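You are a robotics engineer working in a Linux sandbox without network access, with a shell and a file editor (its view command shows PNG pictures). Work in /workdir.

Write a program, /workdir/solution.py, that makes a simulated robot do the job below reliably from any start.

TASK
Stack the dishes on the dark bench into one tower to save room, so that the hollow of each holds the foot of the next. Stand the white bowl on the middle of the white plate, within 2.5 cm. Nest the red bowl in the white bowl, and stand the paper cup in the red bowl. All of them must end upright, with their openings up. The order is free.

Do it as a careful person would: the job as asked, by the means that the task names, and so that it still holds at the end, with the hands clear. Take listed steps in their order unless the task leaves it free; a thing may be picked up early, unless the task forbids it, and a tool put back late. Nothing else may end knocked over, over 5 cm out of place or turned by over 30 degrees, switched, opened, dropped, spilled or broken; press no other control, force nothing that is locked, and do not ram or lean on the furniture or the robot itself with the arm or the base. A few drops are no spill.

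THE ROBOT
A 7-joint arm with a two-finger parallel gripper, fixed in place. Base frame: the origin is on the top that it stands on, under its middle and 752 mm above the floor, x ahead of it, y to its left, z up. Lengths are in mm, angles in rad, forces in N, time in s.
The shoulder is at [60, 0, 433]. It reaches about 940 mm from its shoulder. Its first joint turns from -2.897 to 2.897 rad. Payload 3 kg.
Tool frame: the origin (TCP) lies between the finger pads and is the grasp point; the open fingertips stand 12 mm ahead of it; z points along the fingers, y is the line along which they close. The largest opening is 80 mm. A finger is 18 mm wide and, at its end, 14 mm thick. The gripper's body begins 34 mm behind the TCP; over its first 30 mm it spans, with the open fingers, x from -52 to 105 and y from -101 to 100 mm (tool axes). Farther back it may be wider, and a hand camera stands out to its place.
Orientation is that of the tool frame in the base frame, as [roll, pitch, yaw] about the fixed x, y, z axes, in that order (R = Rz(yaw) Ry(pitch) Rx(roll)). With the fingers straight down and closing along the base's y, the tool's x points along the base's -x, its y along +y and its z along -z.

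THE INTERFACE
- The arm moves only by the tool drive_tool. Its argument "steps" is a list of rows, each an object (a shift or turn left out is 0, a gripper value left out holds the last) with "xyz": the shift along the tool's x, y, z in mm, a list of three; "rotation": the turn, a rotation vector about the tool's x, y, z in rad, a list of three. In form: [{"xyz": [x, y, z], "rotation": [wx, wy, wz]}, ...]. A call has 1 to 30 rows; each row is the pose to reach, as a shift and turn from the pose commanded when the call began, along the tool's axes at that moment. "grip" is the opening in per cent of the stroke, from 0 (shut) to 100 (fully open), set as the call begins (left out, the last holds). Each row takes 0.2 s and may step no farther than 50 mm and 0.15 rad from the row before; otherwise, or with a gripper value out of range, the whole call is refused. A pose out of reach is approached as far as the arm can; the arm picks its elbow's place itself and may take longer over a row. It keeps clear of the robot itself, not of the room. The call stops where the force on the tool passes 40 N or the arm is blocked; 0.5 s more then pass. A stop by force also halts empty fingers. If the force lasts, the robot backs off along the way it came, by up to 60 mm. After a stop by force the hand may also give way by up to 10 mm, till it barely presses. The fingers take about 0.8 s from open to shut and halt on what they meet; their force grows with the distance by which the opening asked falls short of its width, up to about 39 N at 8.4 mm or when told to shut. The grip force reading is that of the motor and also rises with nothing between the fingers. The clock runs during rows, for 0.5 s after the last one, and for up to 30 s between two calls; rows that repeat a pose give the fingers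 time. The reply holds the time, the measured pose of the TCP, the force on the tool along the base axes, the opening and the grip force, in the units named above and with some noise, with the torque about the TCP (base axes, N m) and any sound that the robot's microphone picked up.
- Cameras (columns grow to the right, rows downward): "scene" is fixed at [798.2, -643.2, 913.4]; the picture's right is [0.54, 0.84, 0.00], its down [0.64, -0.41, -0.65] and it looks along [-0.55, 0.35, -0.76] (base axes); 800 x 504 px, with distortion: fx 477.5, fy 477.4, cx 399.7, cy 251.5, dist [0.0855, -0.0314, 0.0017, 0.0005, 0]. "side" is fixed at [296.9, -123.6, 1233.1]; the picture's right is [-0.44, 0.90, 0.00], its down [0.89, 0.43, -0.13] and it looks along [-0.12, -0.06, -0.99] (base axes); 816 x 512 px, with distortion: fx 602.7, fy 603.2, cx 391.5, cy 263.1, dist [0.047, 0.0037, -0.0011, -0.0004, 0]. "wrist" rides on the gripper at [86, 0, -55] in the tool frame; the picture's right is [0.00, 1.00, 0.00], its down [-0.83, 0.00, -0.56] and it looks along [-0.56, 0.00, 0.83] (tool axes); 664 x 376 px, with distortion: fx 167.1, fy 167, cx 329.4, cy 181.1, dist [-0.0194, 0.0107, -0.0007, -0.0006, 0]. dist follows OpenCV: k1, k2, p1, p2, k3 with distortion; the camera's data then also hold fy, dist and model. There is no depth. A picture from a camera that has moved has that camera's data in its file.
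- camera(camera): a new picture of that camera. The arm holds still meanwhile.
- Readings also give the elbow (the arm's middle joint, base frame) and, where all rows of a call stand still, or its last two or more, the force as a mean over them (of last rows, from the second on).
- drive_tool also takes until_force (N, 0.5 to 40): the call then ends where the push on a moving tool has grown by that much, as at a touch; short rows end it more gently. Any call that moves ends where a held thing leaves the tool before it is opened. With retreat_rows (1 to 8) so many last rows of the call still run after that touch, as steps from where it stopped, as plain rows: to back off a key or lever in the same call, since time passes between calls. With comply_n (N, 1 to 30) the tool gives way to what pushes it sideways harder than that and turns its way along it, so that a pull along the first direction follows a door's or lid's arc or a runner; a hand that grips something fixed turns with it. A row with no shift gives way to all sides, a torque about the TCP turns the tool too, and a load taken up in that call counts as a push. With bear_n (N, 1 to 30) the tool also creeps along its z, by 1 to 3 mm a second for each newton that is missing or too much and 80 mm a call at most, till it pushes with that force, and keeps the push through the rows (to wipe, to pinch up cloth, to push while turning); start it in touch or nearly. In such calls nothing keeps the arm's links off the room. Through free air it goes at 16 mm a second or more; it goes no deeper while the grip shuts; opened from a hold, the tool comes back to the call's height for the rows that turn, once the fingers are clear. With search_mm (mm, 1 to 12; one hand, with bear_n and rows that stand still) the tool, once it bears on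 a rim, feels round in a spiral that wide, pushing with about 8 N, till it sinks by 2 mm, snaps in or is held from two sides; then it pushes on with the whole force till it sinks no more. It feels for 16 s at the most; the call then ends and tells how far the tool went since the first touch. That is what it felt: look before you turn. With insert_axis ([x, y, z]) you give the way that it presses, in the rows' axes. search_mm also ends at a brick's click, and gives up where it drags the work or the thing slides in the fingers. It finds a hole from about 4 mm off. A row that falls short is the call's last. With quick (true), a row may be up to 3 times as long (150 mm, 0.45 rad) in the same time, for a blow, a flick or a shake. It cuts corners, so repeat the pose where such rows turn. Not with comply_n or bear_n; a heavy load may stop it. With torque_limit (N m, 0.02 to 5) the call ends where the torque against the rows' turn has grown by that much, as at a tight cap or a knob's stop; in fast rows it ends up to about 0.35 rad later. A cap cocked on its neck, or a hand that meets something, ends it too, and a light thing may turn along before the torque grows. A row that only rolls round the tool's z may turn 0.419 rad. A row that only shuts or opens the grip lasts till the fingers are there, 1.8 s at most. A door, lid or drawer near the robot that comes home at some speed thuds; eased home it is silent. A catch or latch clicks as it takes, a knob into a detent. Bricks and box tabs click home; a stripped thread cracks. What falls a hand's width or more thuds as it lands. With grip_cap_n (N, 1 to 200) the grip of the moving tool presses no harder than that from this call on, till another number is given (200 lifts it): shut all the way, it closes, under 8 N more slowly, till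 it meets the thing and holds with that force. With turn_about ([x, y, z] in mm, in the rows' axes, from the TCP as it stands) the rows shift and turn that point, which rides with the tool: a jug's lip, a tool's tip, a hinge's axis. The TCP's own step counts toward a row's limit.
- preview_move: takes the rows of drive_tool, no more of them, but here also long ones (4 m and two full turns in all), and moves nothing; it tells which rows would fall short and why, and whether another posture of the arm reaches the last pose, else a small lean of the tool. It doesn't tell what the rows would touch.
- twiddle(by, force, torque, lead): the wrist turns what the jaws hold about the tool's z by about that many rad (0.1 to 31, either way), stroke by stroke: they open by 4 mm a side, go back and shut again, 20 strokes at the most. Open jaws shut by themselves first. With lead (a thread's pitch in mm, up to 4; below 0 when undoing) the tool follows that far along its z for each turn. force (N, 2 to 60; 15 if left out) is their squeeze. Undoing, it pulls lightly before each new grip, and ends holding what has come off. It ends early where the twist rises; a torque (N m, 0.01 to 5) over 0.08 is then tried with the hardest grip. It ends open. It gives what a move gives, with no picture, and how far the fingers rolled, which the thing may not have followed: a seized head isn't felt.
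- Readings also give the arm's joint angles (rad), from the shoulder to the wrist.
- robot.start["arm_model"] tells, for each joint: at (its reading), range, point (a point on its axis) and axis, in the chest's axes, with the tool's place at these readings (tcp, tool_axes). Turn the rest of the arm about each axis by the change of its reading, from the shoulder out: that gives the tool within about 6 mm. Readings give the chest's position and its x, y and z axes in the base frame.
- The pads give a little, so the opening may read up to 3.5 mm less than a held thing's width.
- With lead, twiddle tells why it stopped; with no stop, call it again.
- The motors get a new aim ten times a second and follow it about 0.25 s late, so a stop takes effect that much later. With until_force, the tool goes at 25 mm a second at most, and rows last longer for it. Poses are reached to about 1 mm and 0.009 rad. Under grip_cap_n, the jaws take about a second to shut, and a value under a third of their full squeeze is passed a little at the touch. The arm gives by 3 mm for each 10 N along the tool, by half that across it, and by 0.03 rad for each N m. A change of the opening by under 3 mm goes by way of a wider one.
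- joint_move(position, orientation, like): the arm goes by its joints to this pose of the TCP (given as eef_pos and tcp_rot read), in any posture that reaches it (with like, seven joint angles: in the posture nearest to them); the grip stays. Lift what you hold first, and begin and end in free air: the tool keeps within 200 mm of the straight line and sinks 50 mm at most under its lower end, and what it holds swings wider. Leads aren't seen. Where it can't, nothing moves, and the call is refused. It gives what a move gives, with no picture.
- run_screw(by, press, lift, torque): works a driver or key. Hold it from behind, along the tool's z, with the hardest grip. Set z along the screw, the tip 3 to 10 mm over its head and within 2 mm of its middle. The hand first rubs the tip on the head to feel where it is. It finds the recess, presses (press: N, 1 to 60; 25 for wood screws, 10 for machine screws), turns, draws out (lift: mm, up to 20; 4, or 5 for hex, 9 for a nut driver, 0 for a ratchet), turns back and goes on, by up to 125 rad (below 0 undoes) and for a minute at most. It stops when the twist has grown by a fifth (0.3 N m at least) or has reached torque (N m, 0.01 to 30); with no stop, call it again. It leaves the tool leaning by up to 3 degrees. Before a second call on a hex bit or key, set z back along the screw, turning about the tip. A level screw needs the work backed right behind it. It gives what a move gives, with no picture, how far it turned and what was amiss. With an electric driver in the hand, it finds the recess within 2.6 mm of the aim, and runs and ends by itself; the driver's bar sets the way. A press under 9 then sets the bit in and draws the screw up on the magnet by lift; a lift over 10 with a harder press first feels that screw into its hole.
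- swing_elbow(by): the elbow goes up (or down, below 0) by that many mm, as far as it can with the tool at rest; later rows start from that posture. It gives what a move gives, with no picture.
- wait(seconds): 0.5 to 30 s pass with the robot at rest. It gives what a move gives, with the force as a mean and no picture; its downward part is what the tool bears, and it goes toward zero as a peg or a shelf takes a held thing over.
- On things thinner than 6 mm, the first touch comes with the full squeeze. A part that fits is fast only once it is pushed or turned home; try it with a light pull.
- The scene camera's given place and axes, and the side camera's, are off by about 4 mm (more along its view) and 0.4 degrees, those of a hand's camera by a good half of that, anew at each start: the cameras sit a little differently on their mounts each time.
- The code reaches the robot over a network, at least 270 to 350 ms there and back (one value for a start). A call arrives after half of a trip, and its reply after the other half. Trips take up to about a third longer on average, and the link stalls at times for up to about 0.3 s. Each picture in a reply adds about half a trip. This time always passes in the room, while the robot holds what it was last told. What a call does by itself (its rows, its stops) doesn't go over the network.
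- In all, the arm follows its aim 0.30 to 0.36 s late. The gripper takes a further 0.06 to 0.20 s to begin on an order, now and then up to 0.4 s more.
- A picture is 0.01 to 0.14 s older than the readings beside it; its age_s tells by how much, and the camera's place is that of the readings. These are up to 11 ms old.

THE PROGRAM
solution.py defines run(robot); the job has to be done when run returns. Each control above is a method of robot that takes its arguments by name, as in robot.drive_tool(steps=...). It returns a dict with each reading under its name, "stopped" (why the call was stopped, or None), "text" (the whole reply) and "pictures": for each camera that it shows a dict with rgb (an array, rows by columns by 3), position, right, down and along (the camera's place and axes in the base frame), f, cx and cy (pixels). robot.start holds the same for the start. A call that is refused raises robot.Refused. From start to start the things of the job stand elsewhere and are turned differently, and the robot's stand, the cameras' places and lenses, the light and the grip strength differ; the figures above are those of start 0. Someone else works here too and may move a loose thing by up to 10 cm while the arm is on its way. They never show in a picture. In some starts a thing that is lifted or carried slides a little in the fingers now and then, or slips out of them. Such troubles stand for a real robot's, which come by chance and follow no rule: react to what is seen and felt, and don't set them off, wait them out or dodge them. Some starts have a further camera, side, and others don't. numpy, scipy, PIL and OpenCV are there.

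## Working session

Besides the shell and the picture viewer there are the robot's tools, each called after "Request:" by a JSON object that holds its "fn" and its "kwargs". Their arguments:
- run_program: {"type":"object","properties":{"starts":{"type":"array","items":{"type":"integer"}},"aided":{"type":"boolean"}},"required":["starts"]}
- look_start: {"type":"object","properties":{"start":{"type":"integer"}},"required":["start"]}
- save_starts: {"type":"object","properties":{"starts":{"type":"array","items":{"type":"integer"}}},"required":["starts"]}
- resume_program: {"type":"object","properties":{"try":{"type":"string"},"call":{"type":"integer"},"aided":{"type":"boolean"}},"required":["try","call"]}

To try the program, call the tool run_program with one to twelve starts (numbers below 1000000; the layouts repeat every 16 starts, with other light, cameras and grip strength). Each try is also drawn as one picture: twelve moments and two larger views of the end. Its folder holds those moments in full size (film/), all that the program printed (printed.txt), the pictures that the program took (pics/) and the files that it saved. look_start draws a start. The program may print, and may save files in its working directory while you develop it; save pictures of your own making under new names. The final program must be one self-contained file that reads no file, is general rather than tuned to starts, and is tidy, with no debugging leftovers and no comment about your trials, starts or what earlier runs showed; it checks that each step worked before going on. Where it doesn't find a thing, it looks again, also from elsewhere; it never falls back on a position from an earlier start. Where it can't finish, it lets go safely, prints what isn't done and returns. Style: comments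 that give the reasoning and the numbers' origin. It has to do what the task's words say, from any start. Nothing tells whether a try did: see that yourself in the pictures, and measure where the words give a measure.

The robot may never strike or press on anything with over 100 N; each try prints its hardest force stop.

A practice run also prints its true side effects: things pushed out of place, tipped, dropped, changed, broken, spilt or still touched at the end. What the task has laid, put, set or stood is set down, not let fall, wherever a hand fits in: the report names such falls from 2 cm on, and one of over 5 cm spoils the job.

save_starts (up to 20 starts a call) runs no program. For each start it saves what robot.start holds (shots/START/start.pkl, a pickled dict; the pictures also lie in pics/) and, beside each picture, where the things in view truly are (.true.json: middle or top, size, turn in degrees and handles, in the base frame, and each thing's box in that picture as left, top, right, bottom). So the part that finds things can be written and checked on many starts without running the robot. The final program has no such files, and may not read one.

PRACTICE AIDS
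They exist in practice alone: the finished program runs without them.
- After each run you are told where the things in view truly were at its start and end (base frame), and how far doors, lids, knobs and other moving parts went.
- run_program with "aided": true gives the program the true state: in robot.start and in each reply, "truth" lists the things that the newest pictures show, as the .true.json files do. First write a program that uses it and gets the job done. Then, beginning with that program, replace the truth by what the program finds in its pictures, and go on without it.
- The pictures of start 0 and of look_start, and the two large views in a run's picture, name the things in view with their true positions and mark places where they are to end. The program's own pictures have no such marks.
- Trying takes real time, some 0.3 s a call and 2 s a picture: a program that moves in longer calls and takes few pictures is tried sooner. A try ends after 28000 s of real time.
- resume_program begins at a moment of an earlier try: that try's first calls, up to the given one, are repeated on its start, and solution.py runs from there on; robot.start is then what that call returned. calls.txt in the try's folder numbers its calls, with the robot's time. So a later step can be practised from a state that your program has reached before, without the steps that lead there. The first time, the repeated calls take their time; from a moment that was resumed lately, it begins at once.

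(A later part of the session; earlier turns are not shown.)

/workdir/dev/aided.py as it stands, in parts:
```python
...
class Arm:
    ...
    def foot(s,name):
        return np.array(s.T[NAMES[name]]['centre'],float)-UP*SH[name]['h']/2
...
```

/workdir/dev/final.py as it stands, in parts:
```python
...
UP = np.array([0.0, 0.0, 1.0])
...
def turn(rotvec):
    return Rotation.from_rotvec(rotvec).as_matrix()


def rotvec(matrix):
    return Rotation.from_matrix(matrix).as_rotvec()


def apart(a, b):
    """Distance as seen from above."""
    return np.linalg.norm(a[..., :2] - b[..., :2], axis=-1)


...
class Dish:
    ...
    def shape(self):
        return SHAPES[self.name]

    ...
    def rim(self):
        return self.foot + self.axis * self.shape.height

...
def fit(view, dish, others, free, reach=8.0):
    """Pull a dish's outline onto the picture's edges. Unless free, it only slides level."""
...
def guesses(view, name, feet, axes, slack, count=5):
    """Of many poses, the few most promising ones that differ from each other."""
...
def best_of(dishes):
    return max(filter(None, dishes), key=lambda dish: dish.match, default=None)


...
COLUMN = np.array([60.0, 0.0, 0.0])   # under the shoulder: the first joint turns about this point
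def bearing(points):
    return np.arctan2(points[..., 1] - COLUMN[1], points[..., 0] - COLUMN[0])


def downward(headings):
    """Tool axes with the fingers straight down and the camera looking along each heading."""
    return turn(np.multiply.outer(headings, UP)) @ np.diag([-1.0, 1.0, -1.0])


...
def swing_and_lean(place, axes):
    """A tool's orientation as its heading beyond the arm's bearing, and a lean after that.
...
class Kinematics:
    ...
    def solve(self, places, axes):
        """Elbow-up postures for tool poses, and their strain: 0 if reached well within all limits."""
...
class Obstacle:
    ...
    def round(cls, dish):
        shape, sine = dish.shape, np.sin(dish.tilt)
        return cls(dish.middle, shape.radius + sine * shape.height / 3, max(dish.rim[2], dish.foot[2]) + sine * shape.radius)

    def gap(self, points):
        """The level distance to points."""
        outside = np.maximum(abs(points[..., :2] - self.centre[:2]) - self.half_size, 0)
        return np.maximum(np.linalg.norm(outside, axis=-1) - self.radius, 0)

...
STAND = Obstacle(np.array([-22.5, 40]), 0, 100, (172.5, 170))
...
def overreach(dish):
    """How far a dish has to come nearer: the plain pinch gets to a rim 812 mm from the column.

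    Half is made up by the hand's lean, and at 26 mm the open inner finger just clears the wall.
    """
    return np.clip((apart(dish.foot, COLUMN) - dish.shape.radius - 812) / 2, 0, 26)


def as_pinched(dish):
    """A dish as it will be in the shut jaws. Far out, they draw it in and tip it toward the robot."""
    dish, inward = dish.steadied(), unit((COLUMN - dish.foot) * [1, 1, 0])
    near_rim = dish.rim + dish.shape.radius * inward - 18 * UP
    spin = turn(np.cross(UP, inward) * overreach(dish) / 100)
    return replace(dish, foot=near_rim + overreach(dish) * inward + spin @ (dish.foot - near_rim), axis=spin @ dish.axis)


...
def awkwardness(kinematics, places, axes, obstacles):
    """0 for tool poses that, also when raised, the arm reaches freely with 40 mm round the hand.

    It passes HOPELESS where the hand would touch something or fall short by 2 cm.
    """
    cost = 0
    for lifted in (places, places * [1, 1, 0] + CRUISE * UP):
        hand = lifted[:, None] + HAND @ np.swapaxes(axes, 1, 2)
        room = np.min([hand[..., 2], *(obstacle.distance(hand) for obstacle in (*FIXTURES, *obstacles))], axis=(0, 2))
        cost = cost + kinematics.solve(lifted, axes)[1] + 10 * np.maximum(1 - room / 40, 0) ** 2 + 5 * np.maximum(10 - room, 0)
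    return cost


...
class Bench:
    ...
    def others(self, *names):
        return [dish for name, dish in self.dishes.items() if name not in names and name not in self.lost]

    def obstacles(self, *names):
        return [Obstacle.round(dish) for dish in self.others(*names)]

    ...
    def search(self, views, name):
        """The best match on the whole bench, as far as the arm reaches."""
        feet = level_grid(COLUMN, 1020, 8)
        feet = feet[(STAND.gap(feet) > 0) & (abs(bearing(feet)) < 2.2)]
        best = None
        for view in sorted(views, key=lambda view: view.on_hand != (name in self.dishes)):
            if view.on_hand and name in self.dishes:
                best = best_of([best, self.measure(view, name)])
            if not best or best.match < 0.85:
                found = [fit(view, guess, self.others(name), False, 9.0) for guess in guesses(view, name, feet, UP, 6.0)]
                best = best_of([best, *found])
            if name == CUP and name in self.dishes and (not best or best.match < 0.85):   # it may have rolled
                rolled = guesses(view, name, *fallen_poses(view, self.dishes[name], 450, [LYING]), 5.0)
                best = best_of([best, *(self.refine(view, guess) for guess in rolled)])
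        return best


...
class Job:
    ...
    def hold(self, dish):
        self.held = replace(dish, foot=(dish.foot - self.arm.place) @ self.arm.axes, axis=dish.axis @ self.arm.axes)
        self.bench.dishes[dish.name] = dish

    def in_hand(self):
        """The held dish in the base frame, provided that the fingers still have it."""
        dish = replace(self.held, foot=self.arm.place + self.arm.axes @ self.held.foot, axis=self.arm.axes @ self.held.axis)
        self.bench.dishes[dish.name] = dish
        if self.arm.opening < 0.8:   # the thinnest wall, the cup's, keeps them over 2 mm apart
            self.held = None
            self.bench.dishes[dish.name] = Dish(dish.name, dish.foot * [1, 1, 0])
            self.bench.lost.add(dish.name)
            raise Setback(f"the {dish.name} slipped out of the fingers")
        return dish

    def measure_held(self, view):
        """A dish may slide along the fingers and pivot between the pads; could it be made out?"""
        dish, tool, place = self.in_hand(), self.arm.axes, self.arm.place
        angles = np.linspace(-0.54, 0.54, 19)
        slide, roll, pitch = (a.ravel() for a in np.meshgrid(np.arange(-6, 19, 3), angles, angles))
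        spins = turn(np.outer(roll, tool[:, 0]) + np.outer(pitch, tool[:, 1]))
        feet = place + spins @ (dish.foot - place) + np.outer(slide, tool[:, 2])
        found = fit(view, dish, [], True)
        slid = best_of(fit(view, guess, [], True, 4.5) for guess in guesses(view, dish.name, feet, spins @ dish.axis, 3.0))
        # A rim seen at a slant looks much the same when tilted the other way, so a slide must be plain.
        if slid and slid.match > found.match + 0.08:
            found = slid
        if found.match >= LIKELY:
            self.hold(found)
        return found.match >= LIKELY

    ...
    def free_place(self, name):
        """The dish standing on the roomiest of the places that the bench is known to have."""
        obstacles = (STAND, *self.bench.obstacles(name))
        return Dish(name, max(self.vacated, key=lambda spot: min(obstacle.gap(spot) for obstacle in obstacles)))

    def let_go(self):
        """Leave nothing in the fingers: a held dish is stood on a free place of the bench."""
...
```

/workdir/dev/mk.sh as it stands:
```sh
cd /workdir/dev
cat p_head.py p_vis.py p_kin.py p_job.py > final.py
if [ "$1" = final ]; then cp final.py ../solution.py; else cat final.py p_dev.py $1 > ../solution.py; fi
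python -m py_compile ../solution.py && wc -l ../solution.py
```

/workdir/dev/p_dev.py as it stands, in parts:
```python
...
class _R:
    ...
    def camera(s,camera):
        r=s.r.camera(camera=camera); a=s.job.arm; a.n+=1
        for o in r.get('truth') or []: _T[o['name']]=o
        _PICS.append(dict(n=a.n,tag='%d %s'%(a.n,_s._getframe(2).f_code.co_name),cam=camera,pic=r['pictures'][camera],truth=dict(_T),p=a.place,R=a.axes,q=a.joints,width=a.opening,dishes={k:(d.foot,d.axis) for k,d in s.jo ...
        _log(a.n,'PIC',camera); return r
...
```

```bash
cd /workdir && cat dev/p_vis.py
```

```text
# ---------------------------------------------------------------------------- seeing

RIM, NEAR_RIM, WALL, TINTED_WALL, CREASE = range(5)   # the kinds of point on an outline


def outlines(shape, feet, axes, eye, count):
    """The lines that a dish shows to an eye, for many poses at once.

    Returns points, their outward normals (square to the line of sight), their kinds, and
    whether the dish itself leaves them in view; all are indexed by pose and point.
    """
    feet, axes = feet[:, None], axes[:, None]
    eye_height = dot(eye - feet, axes)[..., None]
    toward = eye - feet - eye_height * axes
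    eye_radius = np.linalg.norm(toward, axis=-1, keepdims=True) + 1e-6
    toward = toward / eye_radius
    sideways = np.cross(axes, toward)

    def grazing(height):
        # A line of sight touches the wall at the angle round the axis that has this cosine;
        # at smaller angles the outside of the wall faces the eye.
        low, high = np.maximum(height - 4, 0), np.minimum(height + 4, shape.height)
        slope = (shape.radius_at(high) - shape.radius_at(low)) / (high - low)
        return (shape.radius_at(height) + slope * (eye_height - height)) / eye_radius, slope

    def circle(radius, height, number):
        angle = (np.arange(number)[:, None] + 0.5) * 2 * np.pi / number
        out = np.cos(angle) * toward + np.sin(angle) * sideways
        points = feet + height * axes + radius * out
        normals = unit(np.cross(np.cos(angle) * sideways - np.sin(angle) * toward, eye - points))
        return points, normals * np.sign(eye_height - height), (np.cos(angle) > grazing(height)[0])[..., 0]

    points, normals, facing = circle(shape.radius - shape.lip, shape.height - shape.lip, count)
    from_above = eye_height[..., 0] > shape.height
    near = facing & from_above
    parts = [(points + normals * shape.lip * ~near[..., None], normals,
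              np.where(near, NEAR_RIM, RIM), facing | from_above)]
    if shape.height < shape.radius / 2:   # of a flat dish only the rim shows
        return parts[0]

    heights = np.linspace(0.12, 0.9, count // 4)[:, None] * shape.height
    cosine, slope = grazing(heights)
    sine = np.sqrt(np.maximum(1 - cosine ** 2, 0))
    low, high = shape.tinted or (0, 0)
    kinds = np.where((low < heights) & (heights < high), TINTED_WALL, WALL).T.repeat(len(feet), 0)
    for side in (-1, 1):
        out = cosine * toward + side * sine * sideways
        parts.append((feet + heights * axes + shape.radius_at(heights) * out, unit(out - slope * axes),
                      kinds, sine[..., 0] > 0))

    points, normals, facing = circle(*shape.ring, count // 2)   # the crease shows through the opening
    share = (shape.height - shape.ring[1]) / np.maximum(eye_height - shape.ring[1], 1e-6)
    crossing = points + share * (eye - points) - feet - shape.height * axes
    parts.append((points, normals, np.full(facing.shape, CREASE),
                  dot(crossing, crossing) < (shape.radius - 4 * shape.lip) ** 2))
    if shape.height > shape.radius:   # a bowl's foot hides under its wall, the cup's doesn't
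        points, normals, facing = circle(shape.wall[0][0], 0.0, count // 2)
        parts.append((points, -normals * np.where(eye_height > 0, -1, 1), np.full(facing.shape, WALL),
                      facing == (eye_height[..., 0] > 0)))
    return tuple(np.concatenate(part, axis=1) for part in zip(*parts))


class View:
    """One picture with its camera, and what is known to stand in its way."""

    def __init__(self, picture, balls, on_hand):
        self.picture, self.balls, self.on_hand = picture, balls, on_hand
        self.eye = np.asarray(picture["position"], float)
        self.axes = np.array([picture[key] for key in ("right", "down", "along")], float)
        # In logarithms a difference is a contrast, whatever the light; 15 tames the dark grain.
        self.log = np.log(cv2.GaussianBlur(picture["rgb"].astype(np.float32), (0, 0), 0.7) + 15)
        # The robot and the dishes are the brightest things, so they tell what white looks like.
        grey = self.log.mean(-1)
        self.white = np.median(self.log[grey >= np.percentile(grey, 90)], axis=0)

    def project(self, points):
        """Pixel columns and rows of points, and whether they lie in the picture."""
        camera = self.picture
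        x, y, z = np.moveaxis(((points - self.eye) @ self.axes.T).astype(np.float32), -1, 0)
        x, y = x / np.maximum(z, 1), y / np.maximum(z, 1)
        rows, columns = camera["rgb"].shape[:2]
        # Far outside the corners the lens formula folds back into the picture.
        seen = (z > 1) & (x * x + y * y < 0.33 * (rows ** 2 + columns ** 2) / camera["f"] ** 2)
        if self.on_hand:   # the gripper's body fills the picture from 40 degrees down
            seen &= y < 0.84
        x, y = x * seen, y * seen
        k1, k2, p1, p2, k3 = map(float, camera.get("dist", np.zeros(5)))
        r2 = x * x + y * y
        gain = 1 + r2 * (k1 + r2 * (k2 + r2 * k3))
        u = camera["cx"] + camera["f"] * (x * gain + 2 * p1 * x * y + p2 * (r2 + 2 * x * x))
        v = camera["cy"] + camera.get("fy", camera["f"]) * (y * gain + p1 * (r2 + 2 * y * y) + 2 * p2 * x * y)
        seen &= (u > 1) & (u < columns - 2) & (v > 1) & (v < rows - 2)
        return u.astype(np.float32), v.astype(np.float32), seen

    def colours(self, points):
        """Log colours, relative to white, at a table of points, and which are in the picture."""
        u, v, seen = self.project(points)
        return cv2.remap(self.log, u, v, cv2.INTER_LINEAR) - self.white, seen

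    def clear(self, points, others):
        """Which points neither the robot nor another dish hides."""
        centres, radii = self.balls[:, :3] - self.eye, self.balls[:, 3]
        distance = np.linalg.norm(points - self.eye, axis=-1, keepdims=True)
        along = unit(points - self.eye) @ centres.T
        hidden = ((dot(centres, centres) - along ** 2 < radii ** 2) & (0 < along) & (along < distance)).any(-1)
        for other in others:
            hidden |= other.hides(points, self.eye, margin=2.5)
        return ~hidden

    def taken(self, points, others):
        """Which points are seen against another dish's rim: that edge proves nothing more."""
        taken = np.zeros(points.shape[:-1], bool)
        for other in others:
            taken |= other.off_rim(points, self.eye) < 2 + 2.5 * self.grain(other.rim)
        return taken

    def grain(self, points):
        """The length that one pixel covers at these points, but not under 0.5 mm."""
        return np.maximum((points - self.eye) @ self.axes[2] / self.picture["f"], 0.5)


def redness(colour):
    """Log ratio of red to blue: about 0 for white, over 0.5 for the red glaze and brown sleeve."""
    return colour[..., 0] - colour[..., 2]


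def whiteness(colour):
    """1 for a white surface, even in shade; 0 for the dark bench and for strong colours."""
    return np.clip((colour.mean(-1) + 1.25) / 0.4, 0, 1) * np.clip((0.55 - abs(redness(colour))) / 0.2, 0, 1)


def rough_match(view, name, feet, axes, slack):
    """0..1 for each pose: does the picture show that outline, give or take the slack?"""
    scores = []
    for first in range(0, len(feet), 4000):
        chunk = slice(first, first + 4000)
        points, normals, kinds, shown = outlines(SHAPES[name], feet[chunk], axes[chunk], view.eye, 24)
        inner, inner_seen = view.colours(points - slack * normals)
        outer, outer_seen = view.colours(points + slack * normals)
        contrast = np.abs(inner - outer).max(-1)
        step = contrast / (contrast + 0.2) * np.where(inner[..., 0] > outer[..., 0], 1.0, 0.6)
        tint = np.clip((redness(inner) - redness(outer)) / 0.4, 0, 1)
        value = np.where(kinds == TINTED_WALL, np.maximum(tint, 0.4 * step), step * whiteness(inner))
        value = np.where(kinds == CREASE, 0.5 * whiteness(inner) * whiteness(outer), value)
        weight = shown * np.where((kinds == NEAR_RIM) & (name != RED), 0.3, 1.0)
        weight[(kinds == CREASE) & (name == CUP)] = 0   # the cup's floor lies in deep shade
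        seen = inner_seen & outer_seen
        # What lies outside the picture counts half against a pose.
        scores.append((value * weight * seen).sum(1) / (weight * (0.5 + 0.5 * seen)).sum(1))
    return np.concatenate(scores)


def find_edges(view, dish, others, reach):
    """Look along the normal of each visible outline point for the line that belongs to it.

    Returns the points, normals and kinds, how far out each line lies, how plain it is (0..1),
    and the share of the outline that is in view.
    """
    points, normals, kinds, shown = dish.outline(view.eye, 72)
    keep = shown & view.project(points)[2] & view.clear(points, others) & ~view.taken(points, others)
    if keep.sum() < 12:
        return None
    points, normals, kinds = points[keep], normals[keep], kinds[keep]
    grain = view.grain(points)[:, None]
    reach = np.maximum(reach, 2.5 * grain)
    steps = int(np.ceil((reach / grain).max() * 2)) + 5
    offsets = np.arange(-steps, steps + 1) * grain / 2
    samples = points[:, None] + offsets[..., None] * normals[:, None]
    colour, seen = view.colours(samples)
    grey = colour.mean(-1)
    edge = np.abs(colour[:, 7:-3] - colour[:, 3:-7]).max(-1)
    crease = 3 * (np.minimum(grey[:, 10:], grey[:, :-10]) - grey[:, 5:-5])
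    offsets = offsets[:, 5:-5]
    response = np.where(kinds[:, None] == CREASE, crease, edge) * (seen[:, 10:] & seen[:, :-10])
    response = np.maximum(response, 0) * (abs(offsets) <= reach) * ~view.taken(samples[:, 5:-5], others)
    best = (response * np.exp(-(offsets / reach) ** 2)).argmax(1)[:, None]
    strength = np.take_along_axis(response, best, 1)[:, 0]
    return (points, normals, kinds, np.take_along_axis(offsets, best, 1)[:, 0],
            strength ** 2 / (strength ** 2 + 0.07 ** 2), keep.sum() / shown.sum())


def fit(view, dish, others, free, reach=8.0):
    """Pull a dish's outline onto the picture's edges. Unless free, it only slides level."""
    unknowns = 6 if free else 2
    for reach in reach * np.array([1, 0.7, 0.5, 0.35, 0.25]):
        edges = find_edges(view, dish, others, reach)
        if edges is None:
            return replace(dish, match=0.0)
        points, normals, kinds, offsets, plain, _ = edges
        # Inner lines are soft, so they are trusted less than the outline proper.
        sigma = np.hypot(0.6 * view.grain(points), np.where((kinds == NEAR_RIM) | (kinds == CREASE), 1.5, 0.7))
        # A turn is counted as the shift it causes 50 mm out, so that all unknowns are lengths.
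        slopes = np.hstack([normals, np.cross(points - dish.middle, normals) / 50])[:, :unknowns]
        change = np.zeros(6)
        for _ in range(4):
            miss = offsets - slopes @ change[:unknowns]
            weight = plain / (sigma ** 2 + (miss * sigma / np.maximum(sigma, reach / 4)) ** 2)
            change[:unknowns] = np.linalg.solve(slopes.T * weight @ slopes + 0.1 * np.eye(unknowns),
                                                slopes.T * weight @ offsets)
        dish = dish.moved(change[:3], turn(change[3:] / 50))
    return replace(dish, match=outline_match(view, dish, others) * colour_match(view, dish, others))


def outline_match(view, dish, others):
    """The share of the visible outline that lies on an edge."""
    edges = find_edges(view, dish, others, 6.0)
    if edges is None:
        return 0.0
    points, _, kinds, offsets, plain, in_view = edges
    soft = (kinds == NEAR_RIM) | (kinds == CREASE)
    tolerance = np.hypot(view.grain(points), np.where(soft, 2.5, 1.5))
    on_edge = plain * np.exp(-(offsets / tolerance) ** 4)
    return np.average(on_edge, weights=np.where(soft, 0.4, 1.0)) * min(1.0, in_view / 0.4)


def colour_match(view, dish, others):
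    """1 if the dish is white inside, and tinted just where it should be."""
    shape = dish.shape
    depth = min(shape.height / 2, 34)   # farther down in the cup it is too dark to tell
    inner, _ = dish.surface(np.linspace(shape.height - depth, 0.9 * shape.height, 4), inset=6.0)
    colour, seen = view.colours(inner)
    seen &= view.clear(inner, others) & ~dish.hides(inner, view.eye)
    white, neutral = 1.0, 0.0
    if seen.sum() >= 8:
        white, neutral = min(1.0, 0.1 + whiteness(colour[seen]).mean() / 0.8), np.median(redness(colour[seen]))

    right_tint = 0.9   # where the tint can't be seen
    if dish.name == PLATE:
        right_tint = 1.0
    elif dish.name == CUP:
        outer, out = dish.surface(np.linspace(*shape.tinted, 12)[1:-1])
        colour, seen = view.colours(outer)
        seen &= view.clear(outer, others) & (dot(out, unit(view.eye - outer)) > 0.2)
        if seen.sum() >= 8:
            right_tint = np.interp(np.percentile(redness(colour[seen]), 80) - neutral, [0.05, 0.15], [0.5, 1])
    else:
        # From above, a thin red line on the rim is all that tells the two bowls apart.
        points, normals, kinds, shown = dish.outline(view.eye, 48)
        rim = shown & (kinds <= NEAR_RIM) & view.project(points)[2] & view.clear(points, others)
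        if rim.sum() >= 8:
            across = np.linspace(-2, 2, 9) * np.maximum(view.grain(points[rim]), 1)[:, None]
            colour, _ = view.colours(points[rim, None] + across[..., None] * normals[rim, None])
            red_over_green = np.percentile((colour[..., 0] - colour[..., 1]).max(1), 75)
            right_tint = np.interp(red_over_green, [0.08, 0.16], [0.3, 1] if dish.name == RED else [1, 0.3])
    return white * right_tint


def guesses(view, name, feet, axes, slack, count=5):
    """Of many poses, the few most promising ones that differ from each other."""
    axes = np.broadcast_to(axes, feet.shape)
    rims = feet + axes * SHAPES[name].height
    in_picture = view.project(rims)[2]
    feet, axes, rims = feet[in_picture], axes[in_picture], rims[in_picture]
    if not len(feet):
        return []
    scores = rough_match(view, name, feet, axes, slack)
    found = []
    while len(found) < count and scores.max() > 0.1:
        best = scores.argmax()
        found.append(Dish(name, feet[best], axes[best]))
        alike = np.linalg.norm(feet - feet[best], axis=1) + np.linalg.norm(rims - rims[best], axis=1) < 5 * slack
        scores[alike] = 0
    return found


def best_of(dishes):
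    return max(filter(None, dishes), key=lambda dish: dish.match, default=None)


def level_grid(centre, span, step):
    """Points at the centre's height, within the span of it."""
    ticks = np.arange(-span, span + 1, step)
    grid = np.stack(np.meshgrid(ticks, ticks, [0.0]), -1).reshape(-1, 3)
    return centre + grid[np.linalg.norm(grid, axis=1) <= span]


def fallen_poses(view, dish, span, leans):
    """Feet and axes of a dish that came down within the span, on the bench or in the bowls."""
    shape, poses = dish.shape, []
    grid = level_grid(dish.foot * [1, 1, 0], span, 7)
    for lean, floor in product(leans, (3, 35)):
        for heading in np.arange(0, 2 * np.pi, 0.25 / max(np.sin(lean), 0.01)):
            axis = turn([lean * np.cos(heading), lean * np.sin(heading), 0]) @ UP
            feet = grid + (floor + shape.wall[0][0] * np.sin(lean)) * UP
            # These are many, so those are left out whose opening would lie on the dark bench.
            bright = view.colours((feet + shape.height * axis)[None])[0][0].max(-1) > -0.85
            poses.append(np.hstack(np.broadcast_arrays(feet[bright], axis)))
    return np.hsplit(np.vstack(poses), 2)


def cradled_cups(bowl):
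    """The ways for the cup to lie in a bowl: its foot on one side's wall, its rim on the other's."""
    headings = np.arange(24) * np.pi / 12
    axes = turn(0.98 * np.column_stack([np.cos(headings), np.sin(headings), 0 * headings])) @ UP
    return [Dish(CUP, bowl.rim - 2 * UP - SHAPES[CUP].height / 2 * axis, axis) for axis in axes]
```

```bash
cd /workdir && cat dev/p_kin.py dev/p_dev.py dev/summ.py
```

```text
# ---------------------------------------------------------------------------- the arm

COLUMN = np.array([60.0, 0.0, 0.0])   # under the shoulder: the first joint turns about this point


def bearing(points):
    return np.arctan2(points[..., 1] - COLUMN[1], points[..., 0] - COLUMN[0])


def downward(headings):
    """Tool axes with the fingers straight down and the camera looking along each heading."""
    return turn(np.multiply.outer(headings, UP)) @ np.diag([-1.0, 1.0, -1.0])


def righting(direction):
    """The shortest turn that brings a direction to point up."""
    return turn(unit(np.cross(direction, UP)) * np.arccos(np.clip(direction[..., 2:], -1, 1)))


def swing_and_lean(place, axes):
    """A tool's orientation as its heading beyond the arm's bearing, and a lean after that.

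    The last joint stands at about minus the swing, so the swing is wrapped round the middle
    of that joint's range (-0.8), and two swings are joined by a turn that the wrist can make.
    """
    level = righting(-axes[..., 2]) @ axes
    swing = np.arctan2(-level[..., 1, 0], -level[..., 0, 0]) - bearing(place)
    return (swing - 0.8 + np.pi) % (2 * np.pi) + 0.8 - np.pi, rotvec(np.swapaxes(level, -1, -2) @ axes)


class Kinematics:
    """The arm model that the robot supplies, for many postures at once."""

    def __init__(self, start):
        model, chest = start["arm_model"], np.array(start["chest position"])
        self.at, self.range = np.array(model["at"]), np.array(model["range"])
        self.points, self.axes = model["point"] + chest, unit(np.array(model["axis"]))
        self.tcp, self.tool = model["tcp"] + chest, turn(rotvec(np.transpose(model["tool_axes"])))
        self.range[3, 0] = 0.47   # at this angle the elbow is straight

    def forward(self, joints):
        """The tool's place and axes, and each joint's point and axis."""
        spin, shift = np.tile(np.eye(3), (len(joints), 1, 1)), np.zeros((len(joints), 3))
        points, axes = [], []
        for j in range(7):
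            points.append(spin @ self.points[j] + shift)
            axes.append(spin @ self.axes[j])
            step = turn(axes[-1] * (joints[:, [j]] - self.at[j]))
            spin, shift = step @ spin, dot(step, (shift - points[-1])[:, None]) + points[-1]
        return spin @ self.tcp + shift, spin @ self.tool, np.stack(points, 1), np.stack(axes, 1)

    def solve(self, places, axes):
        """Elbow-up postures for tool poses, and their strain: 0 if reached well within all limits."""
        joints = np.tile([0, 0.5, 0, 2.0, 0, 0.6, 0], (len(places), 1))
        joints[:, 0], joints[:, 6] = bearing(places), -swing_and_lean(places, axes)[0]
        stretch = 0.75   # the elbow 7 mm short of full reach, as the model errs by 6
        for step in range(25):   # damped least squares, with 300 mm weighed as one radian
            place, tool, points, hinges = self.forward(joints)
            miss = np.hstack([(places - place) / 300, rotvec(axes @ np.swapaxes(tool, 1, 2))])
            slopes = np.concatenate([np.cross(hinges, place[:, None] - points) / 300, hinges], 2)
            slopes[:, 2] = 0   # the third joint stays put, which keeps the elbow up
            slopes[(joints[:, 3] <= stretch) & (step > 12), 3] = 0
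            damped = np.swapaxes(slopes, 1, 2) @ slopes + 1e-3 * np.eye(6)
            change = (slopes @ np.linalg.solve(damped, miss[..., None]))[..., 0]
            joints += change / np.maximum(1, abs(change).max(1, keepdims=True) / 0.4)
            joints[:, 3] = np.maximum(joints[:, 3], stretch)
        spare = np.minimum(joints - self.range[:, 0], self.range[:, 1] - joints)
        strain = 3 * np.maximum(1 - spare / 0.4, 0) ** 2 + 100 * np.maximum(0.04 - spare, 0)
        return joints, strain.sum(1) + 300 * np.linalg.norm(miss, axis=1)

    def balls(self, joints, place, axes, opening, from_hand):
        """Rows of (x, y, z, radius) that roughly fill the robot, to tell what it hides."""
        hand = [(0, side * (opening / 2 + y), z, radius) for side in (-1, 1)
                for y, z, radius in ((6, 4, 12), (9, -8, 13), (17, -20, 14), (24, -32, 16))]
        if not from_hand:
            hand += [(0, y, -65, 40) for y in (-70, -25, 25, 70)] + [(85, 0, -55, 25)]
        balls = np.array(hand, float)
        balls[:, :3] = place + balls[:, :3] @ axes.T
        if from_hand:
            return balls
        points = self.forward(joints[None])[2][0]
        chain = [points[0] * [1, 1, 0.3], points[0], points[2], points[3], points[4], points[6] - 107 * axes[:, 2], points[6]]
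        links = np.vstack([np.linspace(a, b, 8) for a, b in zip(chain, chain[1:])])
        return np.vstack([balls, np.column_stack([links, np.full(len(links), 58.0)])])


def route(start, end, keep_out):
    """Points along the straight way, bent outward where it would come near the robot's column."""
    share = np.linspace(0, 1, 500)[:, None]
    path = start + share * (end - start)
    (from_angle, to_angle), (from_radius, to_radius) = bearing(np.array([start, end])), apart(np.array([start, end]), COLUMN)
    angles, radii = bearing(path), apart(path, COLUMN)
    if abs(to_angle - from_angle) > 2.6:   # the straight way leads through or behind the column
        angles = from_angle + share[:, 0] * (to_angle - from_angle)
        radii = np.maximum(from_radius - 300 * abs(angles - from_angle), to_radius - 300 * abs(angles - to_angle))
    # An end that lies inside the keep-out circle is left on a spiral.
    spiral = np.minimum(from_radius + 400 * abs(angles - from_angle), to_radius + 400 * abs(angles - to_angle))
    radii = np.maximum(radii, np.minimum(keep_out, spiral))
    path[:, :2] = COLUMN[:2] + radii[:, None] * np.column_stack([np.cos(angles), np.sin(angles)])
    return path


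class Arm:
    """The robot's controls and readings, in the base frame."""

    def __init__(self, robot):
        self.robot = robot
        self.kinematics = Kinematics(robot.start)
        self.cameras = sorted(robot.start["pictures"])
        self.eye_error = np.zeros(3)   # by how much the wrist camera's given place is off
        self.cramped = False           # whether a move has fallen short in the present posture
        self.note(robot.start)

    def note(self, reply):
        self.place, self.joints = np.array(reply["eef_pos"], float), np.array(reply["joint angles"])
        self.axes = Rotation.from_euler("xyz", reply["tcp_rot"]).as_matrix()
        self.opening, self.stopped = reply["width"], reply["stopped"]

    def view(self, camera):
        picture, on_hand = self.robot.camera(camera=camera)["pictures"][camera], camera == "wrist"
        picture = {**picture, "position": picture["position"] - self.eye_error * on_hand}
        return View(picture, self.kinematics.balls(self.joints, self.place, self.axes, self.opening, on_hand), on_hand)

    def follow(self, places, axes, **options):
        """Drive through these poses, one a row, until something stops the arm."""
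        for first in range(0, len(places), 30):
            call = slice(first, first + 30)
            rows = [{"xyz": ((place - self.place) @ self.axes).tolist(), "rotation": rotvec(self.axes.T @ tool).tolist()}
                    for place, tool in zip(places[call], axes[call])]
            self.note(self.robot.drive_tool(steps=rows, **options))
            if not self.stopped and np.linalg.norm(self.place - places[call][-1]) > 20:
                self.stopped, self.cramped = "out of reach", True
            if self.stopped:
                break

    def line(self, place, axes=None, step=30.0, **options):
        spin = np.zeros(3) if axes is None else rotvec(self.axes.T @ axes)
        count = np.ceil(max(1, np.linalg.norm(place - self.place) / step, np.linalg.norm(spin) / 0.1))
        share = np.arange(1, count + 1)[:, None] / count
        self.follow(self.place + share * (place - self.place), self.axes @ turn(share * spin), **options)

    def grip(self, percent):
        self.line(self.place, grip=percent)

    def turning(self, path, axes):
        """Tool axes along a path, from the present to the given ones, the way the wrist can go."""
        swing, lean = swing_and_lean(path[[0, -1]], np.array([self.axes, axes]))
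        share = np.linspace(0, 1, len(path))
        return downward(bearing(path) + swing[0] + share * (swing[1] - swing[0])) @ turn(lean[0] + np.outer(share, lean[1] - lean[0]))

    def sweep(self, places, tools, end, step, **options):
        """Go straight to a dense row of poses, through them, and straight on to an end."""
        places = np.vstack([np.linspace(self.place, places[0], 100), places, np.linspace(places[-1], end, 100)])
        tools = np.pad(tools, ((100, 100), (0, 0), (0, 0)), mode="edge")
        # Rows of at most one step and 0.1 rad, shorter at both ends so that nothing is jerked.
        rows = np.maximum(np.linalg.norm(np.diff(places, axis=0), axis=1) / step,
                          np.linalg.norm(rotvec(np.swapaxes(tools[:-1], 1, 2) @ tools[1:]), axis=1) / 0.1)
        rows = np.cumsum(np.r_[0, rows])
        count = np.arange(int(rows[-1]) + 3) + 1
        progress = np.cumsum(np.minimum(np.minimum(count, count[::-1]), 3))
        chosen = np.interp(progress / progress[-1] * rows[-1], rows, np.arange(len(rows))).round().astype(int)
        self.follow(places[chosen], tools[chosen], **options)

    def repose(self, place, axes):
        """Go by the joints to the elbow-up posture for a pose."""
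        like = self.kinematics.solve(place[None], axes[None])[0][0]
        with suppress(self.robot.Refused):   # the present posture then has to do
            self.note(self.robot.joint_move(position=place.tolist(), like=like.tolist(),
                                            orientation=Rotation.from_matrix(axes).as_euler("xyz").tolist()))
            self.cramped = False


# ======================= dev logging (not part of the final program)
import pickle as _pk, builtins as _b
_L=open('log.txt','w'); _PICS=[]; _T={}
_TN={'white bowl':'basting bowl','red bowl':'dip bowl','paper cup':'paper cup','plate':'serving plate'}
def _log(*a): _b.print(*a,file=_L,flush=True)
def print(*a): _log('PRINT',*a); _b.print(*a)
def _d(d):
    if d is None: return 'None'
    t=_T.get(_TN[d.name]); e='' if t is None else ' err %s tt %s'%((d.middle-t['centre']).round(1).tolist(),t['tilt'])
    return '%s foot %s tilt %.1f m %.2f%s'%(d.name,d.foot.round(1).tolist(),np.degrees(d.tilt),d.match,e)
import sys as _s
_note=Arm.note
def note(self,r):
    _note(self,r); self.n=getattr(self,'n',-1)+1
    f=_s._getframe(1); st=[]
    while f and len(st)<6 and f.f_code.co_name not in('build','run'): st.append(f.f_code.co_name); f=f.f_back
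    _log(self.n,'.'.join(x for x in st[::-1] if x not in('follow','line','sweep','stack')),r['clock'],r['eef_pos'],'F',r.get('mean force',r['wrist_force']),'T',r['wrist_torque'],'w',r['width'],r['grasp_force'],np.round(self.joints,2).tolist(),(r['stopped'] or '')[:70],[x for x in r['text'].split('\n') if 'sound' in x or 'hear' in x or 'short' in x] or '')
Arm.note=note
class _R:
    def __init__(s,r):
        s.r=r; s.Refused=r.Refused; s.start=dict(r.start); s.drive_tool=r.drive_tool; s.joint_move=r.joint_move; s.wait=r.wait
        for o in r.start.get('truth') or []: _T[o['name']]=o
    def camera(s,camera):
        r=s.r.camera(camera=camera); a=s.job.arm; a.n+=1
        for o in r.get('truth') or []: _T[o['name']]=o
        _PICS.append(dict(n=a.n,tag='%d %s'%(a.n,_s._getframe(2).f_code.co_name),cam=camera,pic=r['pictures'][camera],truth=dict(_T),p=a.place,R=a.axes,q=a.joints,width=a.opening,dishes={k:(d.foot,d.axis) for k,d in s.job.bench.dishes.items()},tower=list(s.job.bench.tower),lost=set(s.job.bench.lost),held=s.job.held and (s.job.held.name,s.job.held.foot,s.job.held.axis)))
        _log(a.n,'PIC',camera); return r
_rec=Bench.record
def record(self,d): _log('   SEE',_d(d)); _rec(self,d)
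Bench.record=record
_hold=Job.hold
def hold(self,d): _log('   HOLD',_d(d), '' if self.held is None else 'shift %s'%((d.foot-self.arm.place)@self.arm.axes-self.held.foot).round(1)); _hold(self,d)
Job.hold=hold
_low=Job.lower
def lower(self,g): r=_low(self,g); _log('   TOUCH dz %.1f'%(self.bench.dishes[g.name].foot[2]-g.foot[2]),r); return r
Job.lower=lower
_best=best_of
def best_of(ds):
    ds=list(ds); r=_best(ds); _log('   best',_d(r),[round(float(d.match),2) for d in ds if d]); return r
_run=run; _init=Job.__init__
def init(self,r): r.job=self; _init(self,r)
Job.__init__=init
def run(robot):
    try: _run(_R(robot))
    finally: _pk.dump(_PICS,open('log.pkl','wb'))
import sys,re,glob
for d in sorted(sum([glob.glob(a) for a in sys.argv[1:]],[])):
    out=[]
    for l in open(d+'/log.txt'):
        if 'out of reach' in l or 'blocked' in l: out.append('<<'+l.split()[1]+' '+l[l.find('out of reach')+46:][:70].strip()+'>>')
        if l.startswith('PRINT'): out.append('!'+l[6:70].strip()) if 'Done' not in l else 0
        elif 'TOUCH' in l: out.append('dz'+l.split()[2])
        elif 'HOLD' in l and 'shift' in l:
            m=re.search(r'tilt (\S+) m (\S+).*shift \[(.*)\]',l); sh=[float(x) for x in m[3].split()]
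            out.append('h%s'%m[2]+(' SLID %s t%s'%(sh,m[1]) if max(map(abs,sh))>6 else ''))
        elif 'SEE' in l:
            m=re.search(r'SEE (.*) foot.*tilt (\S+) m (\S+)(?: err \[(.*)\] tt (\S+))?',l)
            e=[abs(float(x)) for x in m[4].split(',')] if m[4] else [0]
            if m[3]=='0.00': continue
            if float(m[3])<0.55 or max(e)>14 or float(m[2])>5: out.append('[%s m%s t%s e%.0f]'%(m[1],m[3],m[2],max(e)))
        elif re.match(r'\d+ \S*(pinch.grip|carry)',l): out.append(('| w' if 'grip' in l else '')+re.search(r' w (\S+)',l)[1])
    print(d.split('/')[-1],' '.join(out))
```

```bash
cd /workdir && sed -n 165,196p dev/p_job.py; awk 'length>120 {print FILENAME": "FNR": "length}' dev/p_head.py dev/p_vis.py dev/p_kin.py dev/p_job.py; ls runs | tail -5; ls runs/033_254* ; sed -n 1,12p runs/033_254*/calls.txt | cut -c1-200
```

```text
            moved = guesses(view, name, level_grid(last.foot, 130, 5), last.axis, 4.0)
            dish = best_of([dish, *(self.refine(view, guess) for guess in moved)])
        if dish.match < (FAINT if name in self.tower else SURE) and name != PLATE:
            leans = np.linspace(0, LYING, 7)[:7 if name == CUP else 3]
            fallen = guesses(view, name, *fallen_poses(view, last, 150, leans), 5.0)
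            if name == CUP and RED in self.tower:
                fallen += cradled_cups(self.dishes[RED])
            dish = best_of([dish, *(self.refine(view, guess) for guess in fallen)])
        return dish

    def find(self, view, name):
        dish = self.measure(view, name)
        stayed = name in self.tower[1:] and apart(dish.foot, self.dishes[name].foot) < 10
        if dish.match < (FAINT if stayed else LIKELY):
            self.lost.add(name)
            raise Setback(f"the {name} isn't where it was")
        self.record(dish)
        return dish

    def check_tower(self, view):
        """Measure the plate and the top dish, and strike that off if it doesn't stand right."""
        self.find(view, PLATE)
        top = self.tower[-1]
        try:
            if top != PLATE and not self.seated(self.find(view, top)):
                raise Setback(f"the {top} doesn't stand right")
        except Setback:
            self.tower.pop()
            raise

    def search(self, views, name):
        """The best match on the whole bench, as far as the arm reaches."""
dev/p_kin.py: 84: 126
dev/p_kin.py: 93: 125
dev/p_kin.py: 130: 121
dev/p_kin.py: 151: 134
dev/p_job.py: 24: 125
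dev/p_job.py: 58: 121
dev/p_job.py: 91: 127
dev/p_job.py: 204: 121
dev/p_job.py: 272: 124
dev/p_job.py: 289: 123
033_start264
033_start267
033_start270
033_start280
033_start283ls: cannot access 'runs/033_254*': No such file or directory
sed: can't read runs/033_254*/calls.txt: No such file or directory
```

```bash
cd /workdir && mkdir -p dev_bak3 && cp dev/p_*.py dev_bak3/ && python - <<'EOF'
import re
def sub(path, old, new):
    s=open(path).read()
    assert s.count(old)==1,(path,old,s.count(old))
    open(path,'w').write(s.replace(old,new))
K='dev/p_kin.py'; J='dev/p_job.py'; V='dev/p_vis.py'
sub(K,"""        chain = [points[0] * [1, 1, 0.3], points[0], points[2], points[3], points[4], points[6] - 107 * axes[:, 2], points[6]]
""","""        chain = [points[0] * [1, 1, 0.3], *points[[0, 2, 3, 4]], points[6] - 107 * axes[:, 2], points[6]]
""")
sub(K,"""    (from_angle, to_angle), (from_radius, to_radius) = bearing(np.array([start, end])), apart(np.array([start, end]), COLUMN)
    angles, radii = bearing(path), apart(path, COLUMN)
""","""    angles, radii = bearing(path), apart(path, COLUMN)
    (from_angle, to_angle), (from_radius, to_radius) = angles[[0, -1]], radii[[0, -1]]
""")
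sub(K,"""            rows = [{"xyz": ((place - self.place) @ self.axes).tolist(), "rotation": rotvec(self.axes.T @ tool).tolist()}
                    for place, tool in zip(places[call], axes[call])]
""","""            shifts, turns = (places[call] - self.place) @ self.axes, rotvec(self.axes.T @ axes[call])
            rows = [{"xyz": shift, "rotation": spin} for shift, spin in zip(shifts.tolist(), turns.tolist())]
""")
sub(K,"""        swing, lean = swing_and_lean(path[[0, -1]], np.array([self.axes, axes]))
        share = np.linspace(0, 1, len(path))
        return downward(bearing(path) + swing[0] + share * (swing[1] - swing[0])) @ turn(lean[0] + np.outer(share, lean[1] - lean[0]))
""","""        swings, leans = swing_and_lean(path[[0, -1]], np.array([self.axes, axes]))
        return downward(bearing(path) + np.linspace(*swings, len(path))) @ turn(np.linspace(*leans, len(path)))
""")
sub(K,"""        picture, on_hand = self.robot.camera(camera=camera)["pictures"][camera], camera == "wrist"
""","""        reply, on_hand = self.robot.camera(camera=camera), camera == "wrist"
        picture, self.opening = reply["pictures"][camera], reply["width"]
""")
sub(J,"""        return cls(dish.middle, shape.radius + sine * shape.height / 3, max(dish.rim[2], dish.foot[2]) + sine * shape.radius)
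""","""        top = max(dish.rim[2], dish.foot[2]) + sine * shape.radius
        return cls(dish.middle, shape.radius + sine * shape.height / 3, top)
""")
sub(J,"""    return replace(dish, foot=near_rim + overreach(dish) * inward + spin @ (dish.foot - near_rim), axis=spin @ dish.axis)
""","""    foot = near_rim + overreach(dish) * inward + spin @ (dish.foot - near_rim)
    return replace(dish, foot=foot, axis=spin @ dish.axis)
""")
sub(J,"""        cost = cost + kinematics.solve(lifted, axes)[1] + 10 * np.maximum(1 - room / 40, 0) ** 2 + 5 * np.maximum(10 - room, 0)
""","""        crowding = 10 * np.maximum(1 - room / 40, 0) ** 2 + 5 * np.maximum(10 - room, 0)
        cost = cost + kinematics.solve(lifted, axes)[1] + crowding
""")
sub(J,"""                found = [fit(view, guess, self.others(name), False, 9.0) for guess in guesses(view, name, feet, UP, 6.0)]
                best = best_of([best, *found])
""","""                standing = guesses(view, name, feet, UP, 6.0)
                best = best_of([best, *(fit(view, guess, self.others(name), False, 9.0) for guess in standing)])
""")
sub(J,"""        self.held = replace(dish, foot=(dish.foot - self.arm.place) @ self.arm.axes, axis=dish.axis @ self.arm.axes)
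        self.bench.dishes[dish.name] = dish
""","""        place, axes = self.arm.place, self.arm.axes
        self.held = replace(dish, foot=(dish.foot - place) @ axes, axis=dish.axis @ axes)
        self.bench.dishes[dish.name] = dish
""")
sub(J,"""        dish = replace(self.held, foot=self.arm.place + self.arm.axes @ self.held.foot, axis=self.arm.axes @ self.held.axis)
""","""        place, axes = self.arm.place, self.arm.axes
        dish = replace(self.held, foot=place + axes @ self.held.foot, axis=axes @ self.held.axis)
""")
sub(J,"""        slid = best_of(fit(view, guess, [], True, 4.5) for guess in guesses(view, dish.name, feet, spins @ dish.axis, 3.0))
""","""        slides = guesses(view, dish.name, feet, spins @ dish.axis, 3.0)
        slid = best_of(fit(view, guess, [], True, 4.5) for guess in slides)
""")
sub(J,"""        obstacles = (STAND, *self.bench.obstacles(name))
        return Dish(name, max(self.vacated, key=lambda spot: min(obstacle.gap(spot) for obstacle in obstacles)))
""","""        obstacles = (STAND, *self.bench.obstacles(name))
        spots = self.vacated or [self.bench.dishes[name].foot * [1, 1, 0]]
        return Dish(name, max(spots, key=lambda spot: min(obstacle.gap(spot) for obstacle in obstacles)))
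""")
sub(V,'''    """The ways for the cup to lie in a bowl: its foot on one side's wall, its rim on the other's."""
''','''    """The ways for the cup to lie in a bowl: its foot on one side's wall, its rim on the other's.

    The two shapes then hold it at a tilt of 0.98, with its middle 2 mm under the bowl's rim.
    """
''')
EOF
awk 'length>120 {print FILENAME": "FNR": "length}' dev/p_head.py dev/p_vis.py dev/p_kin.py dev/p_job.py; sh dev/mk.sh; python -m pyflakes dev/final.py 2>&1 | head; ls runs | sed 's/.*start//' | sort -n | uniq | tr '\n' ' '
```

```text
1186 ../solution.py
python3.13: No module named pyflakes
0 1 2 3 4 5 6 7 8 9 10 11 12 13 14 15 18 24 26 32 33 34 35 36 37 38 39 40 41 42 43 44 45 46 47 48 50 56 57 58 62 64 100 101 102 103 104 105 106 107 108 109 110 111 112 113 114 115 117 121 122 124 125 127 138 140 200 201 202 203 204 205 206 207 208 209 210 211 220 221 222 223 224 225 226 227 228 229 230 231 232 233 234 235 242 247 248 251 254 258 263 264 267 270 280 283 300 301 302 303 304 305 306 307 308 309 310 311 312 313 314 315 316 317 318 319 320 321 322 323 324 325 326 327 328 329 330 331 332 333 334 335 336 337 338 339 340 341 342 343 344 345 346 347 348 349 350 351 352 353 354 355 356 357 358 362 
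```

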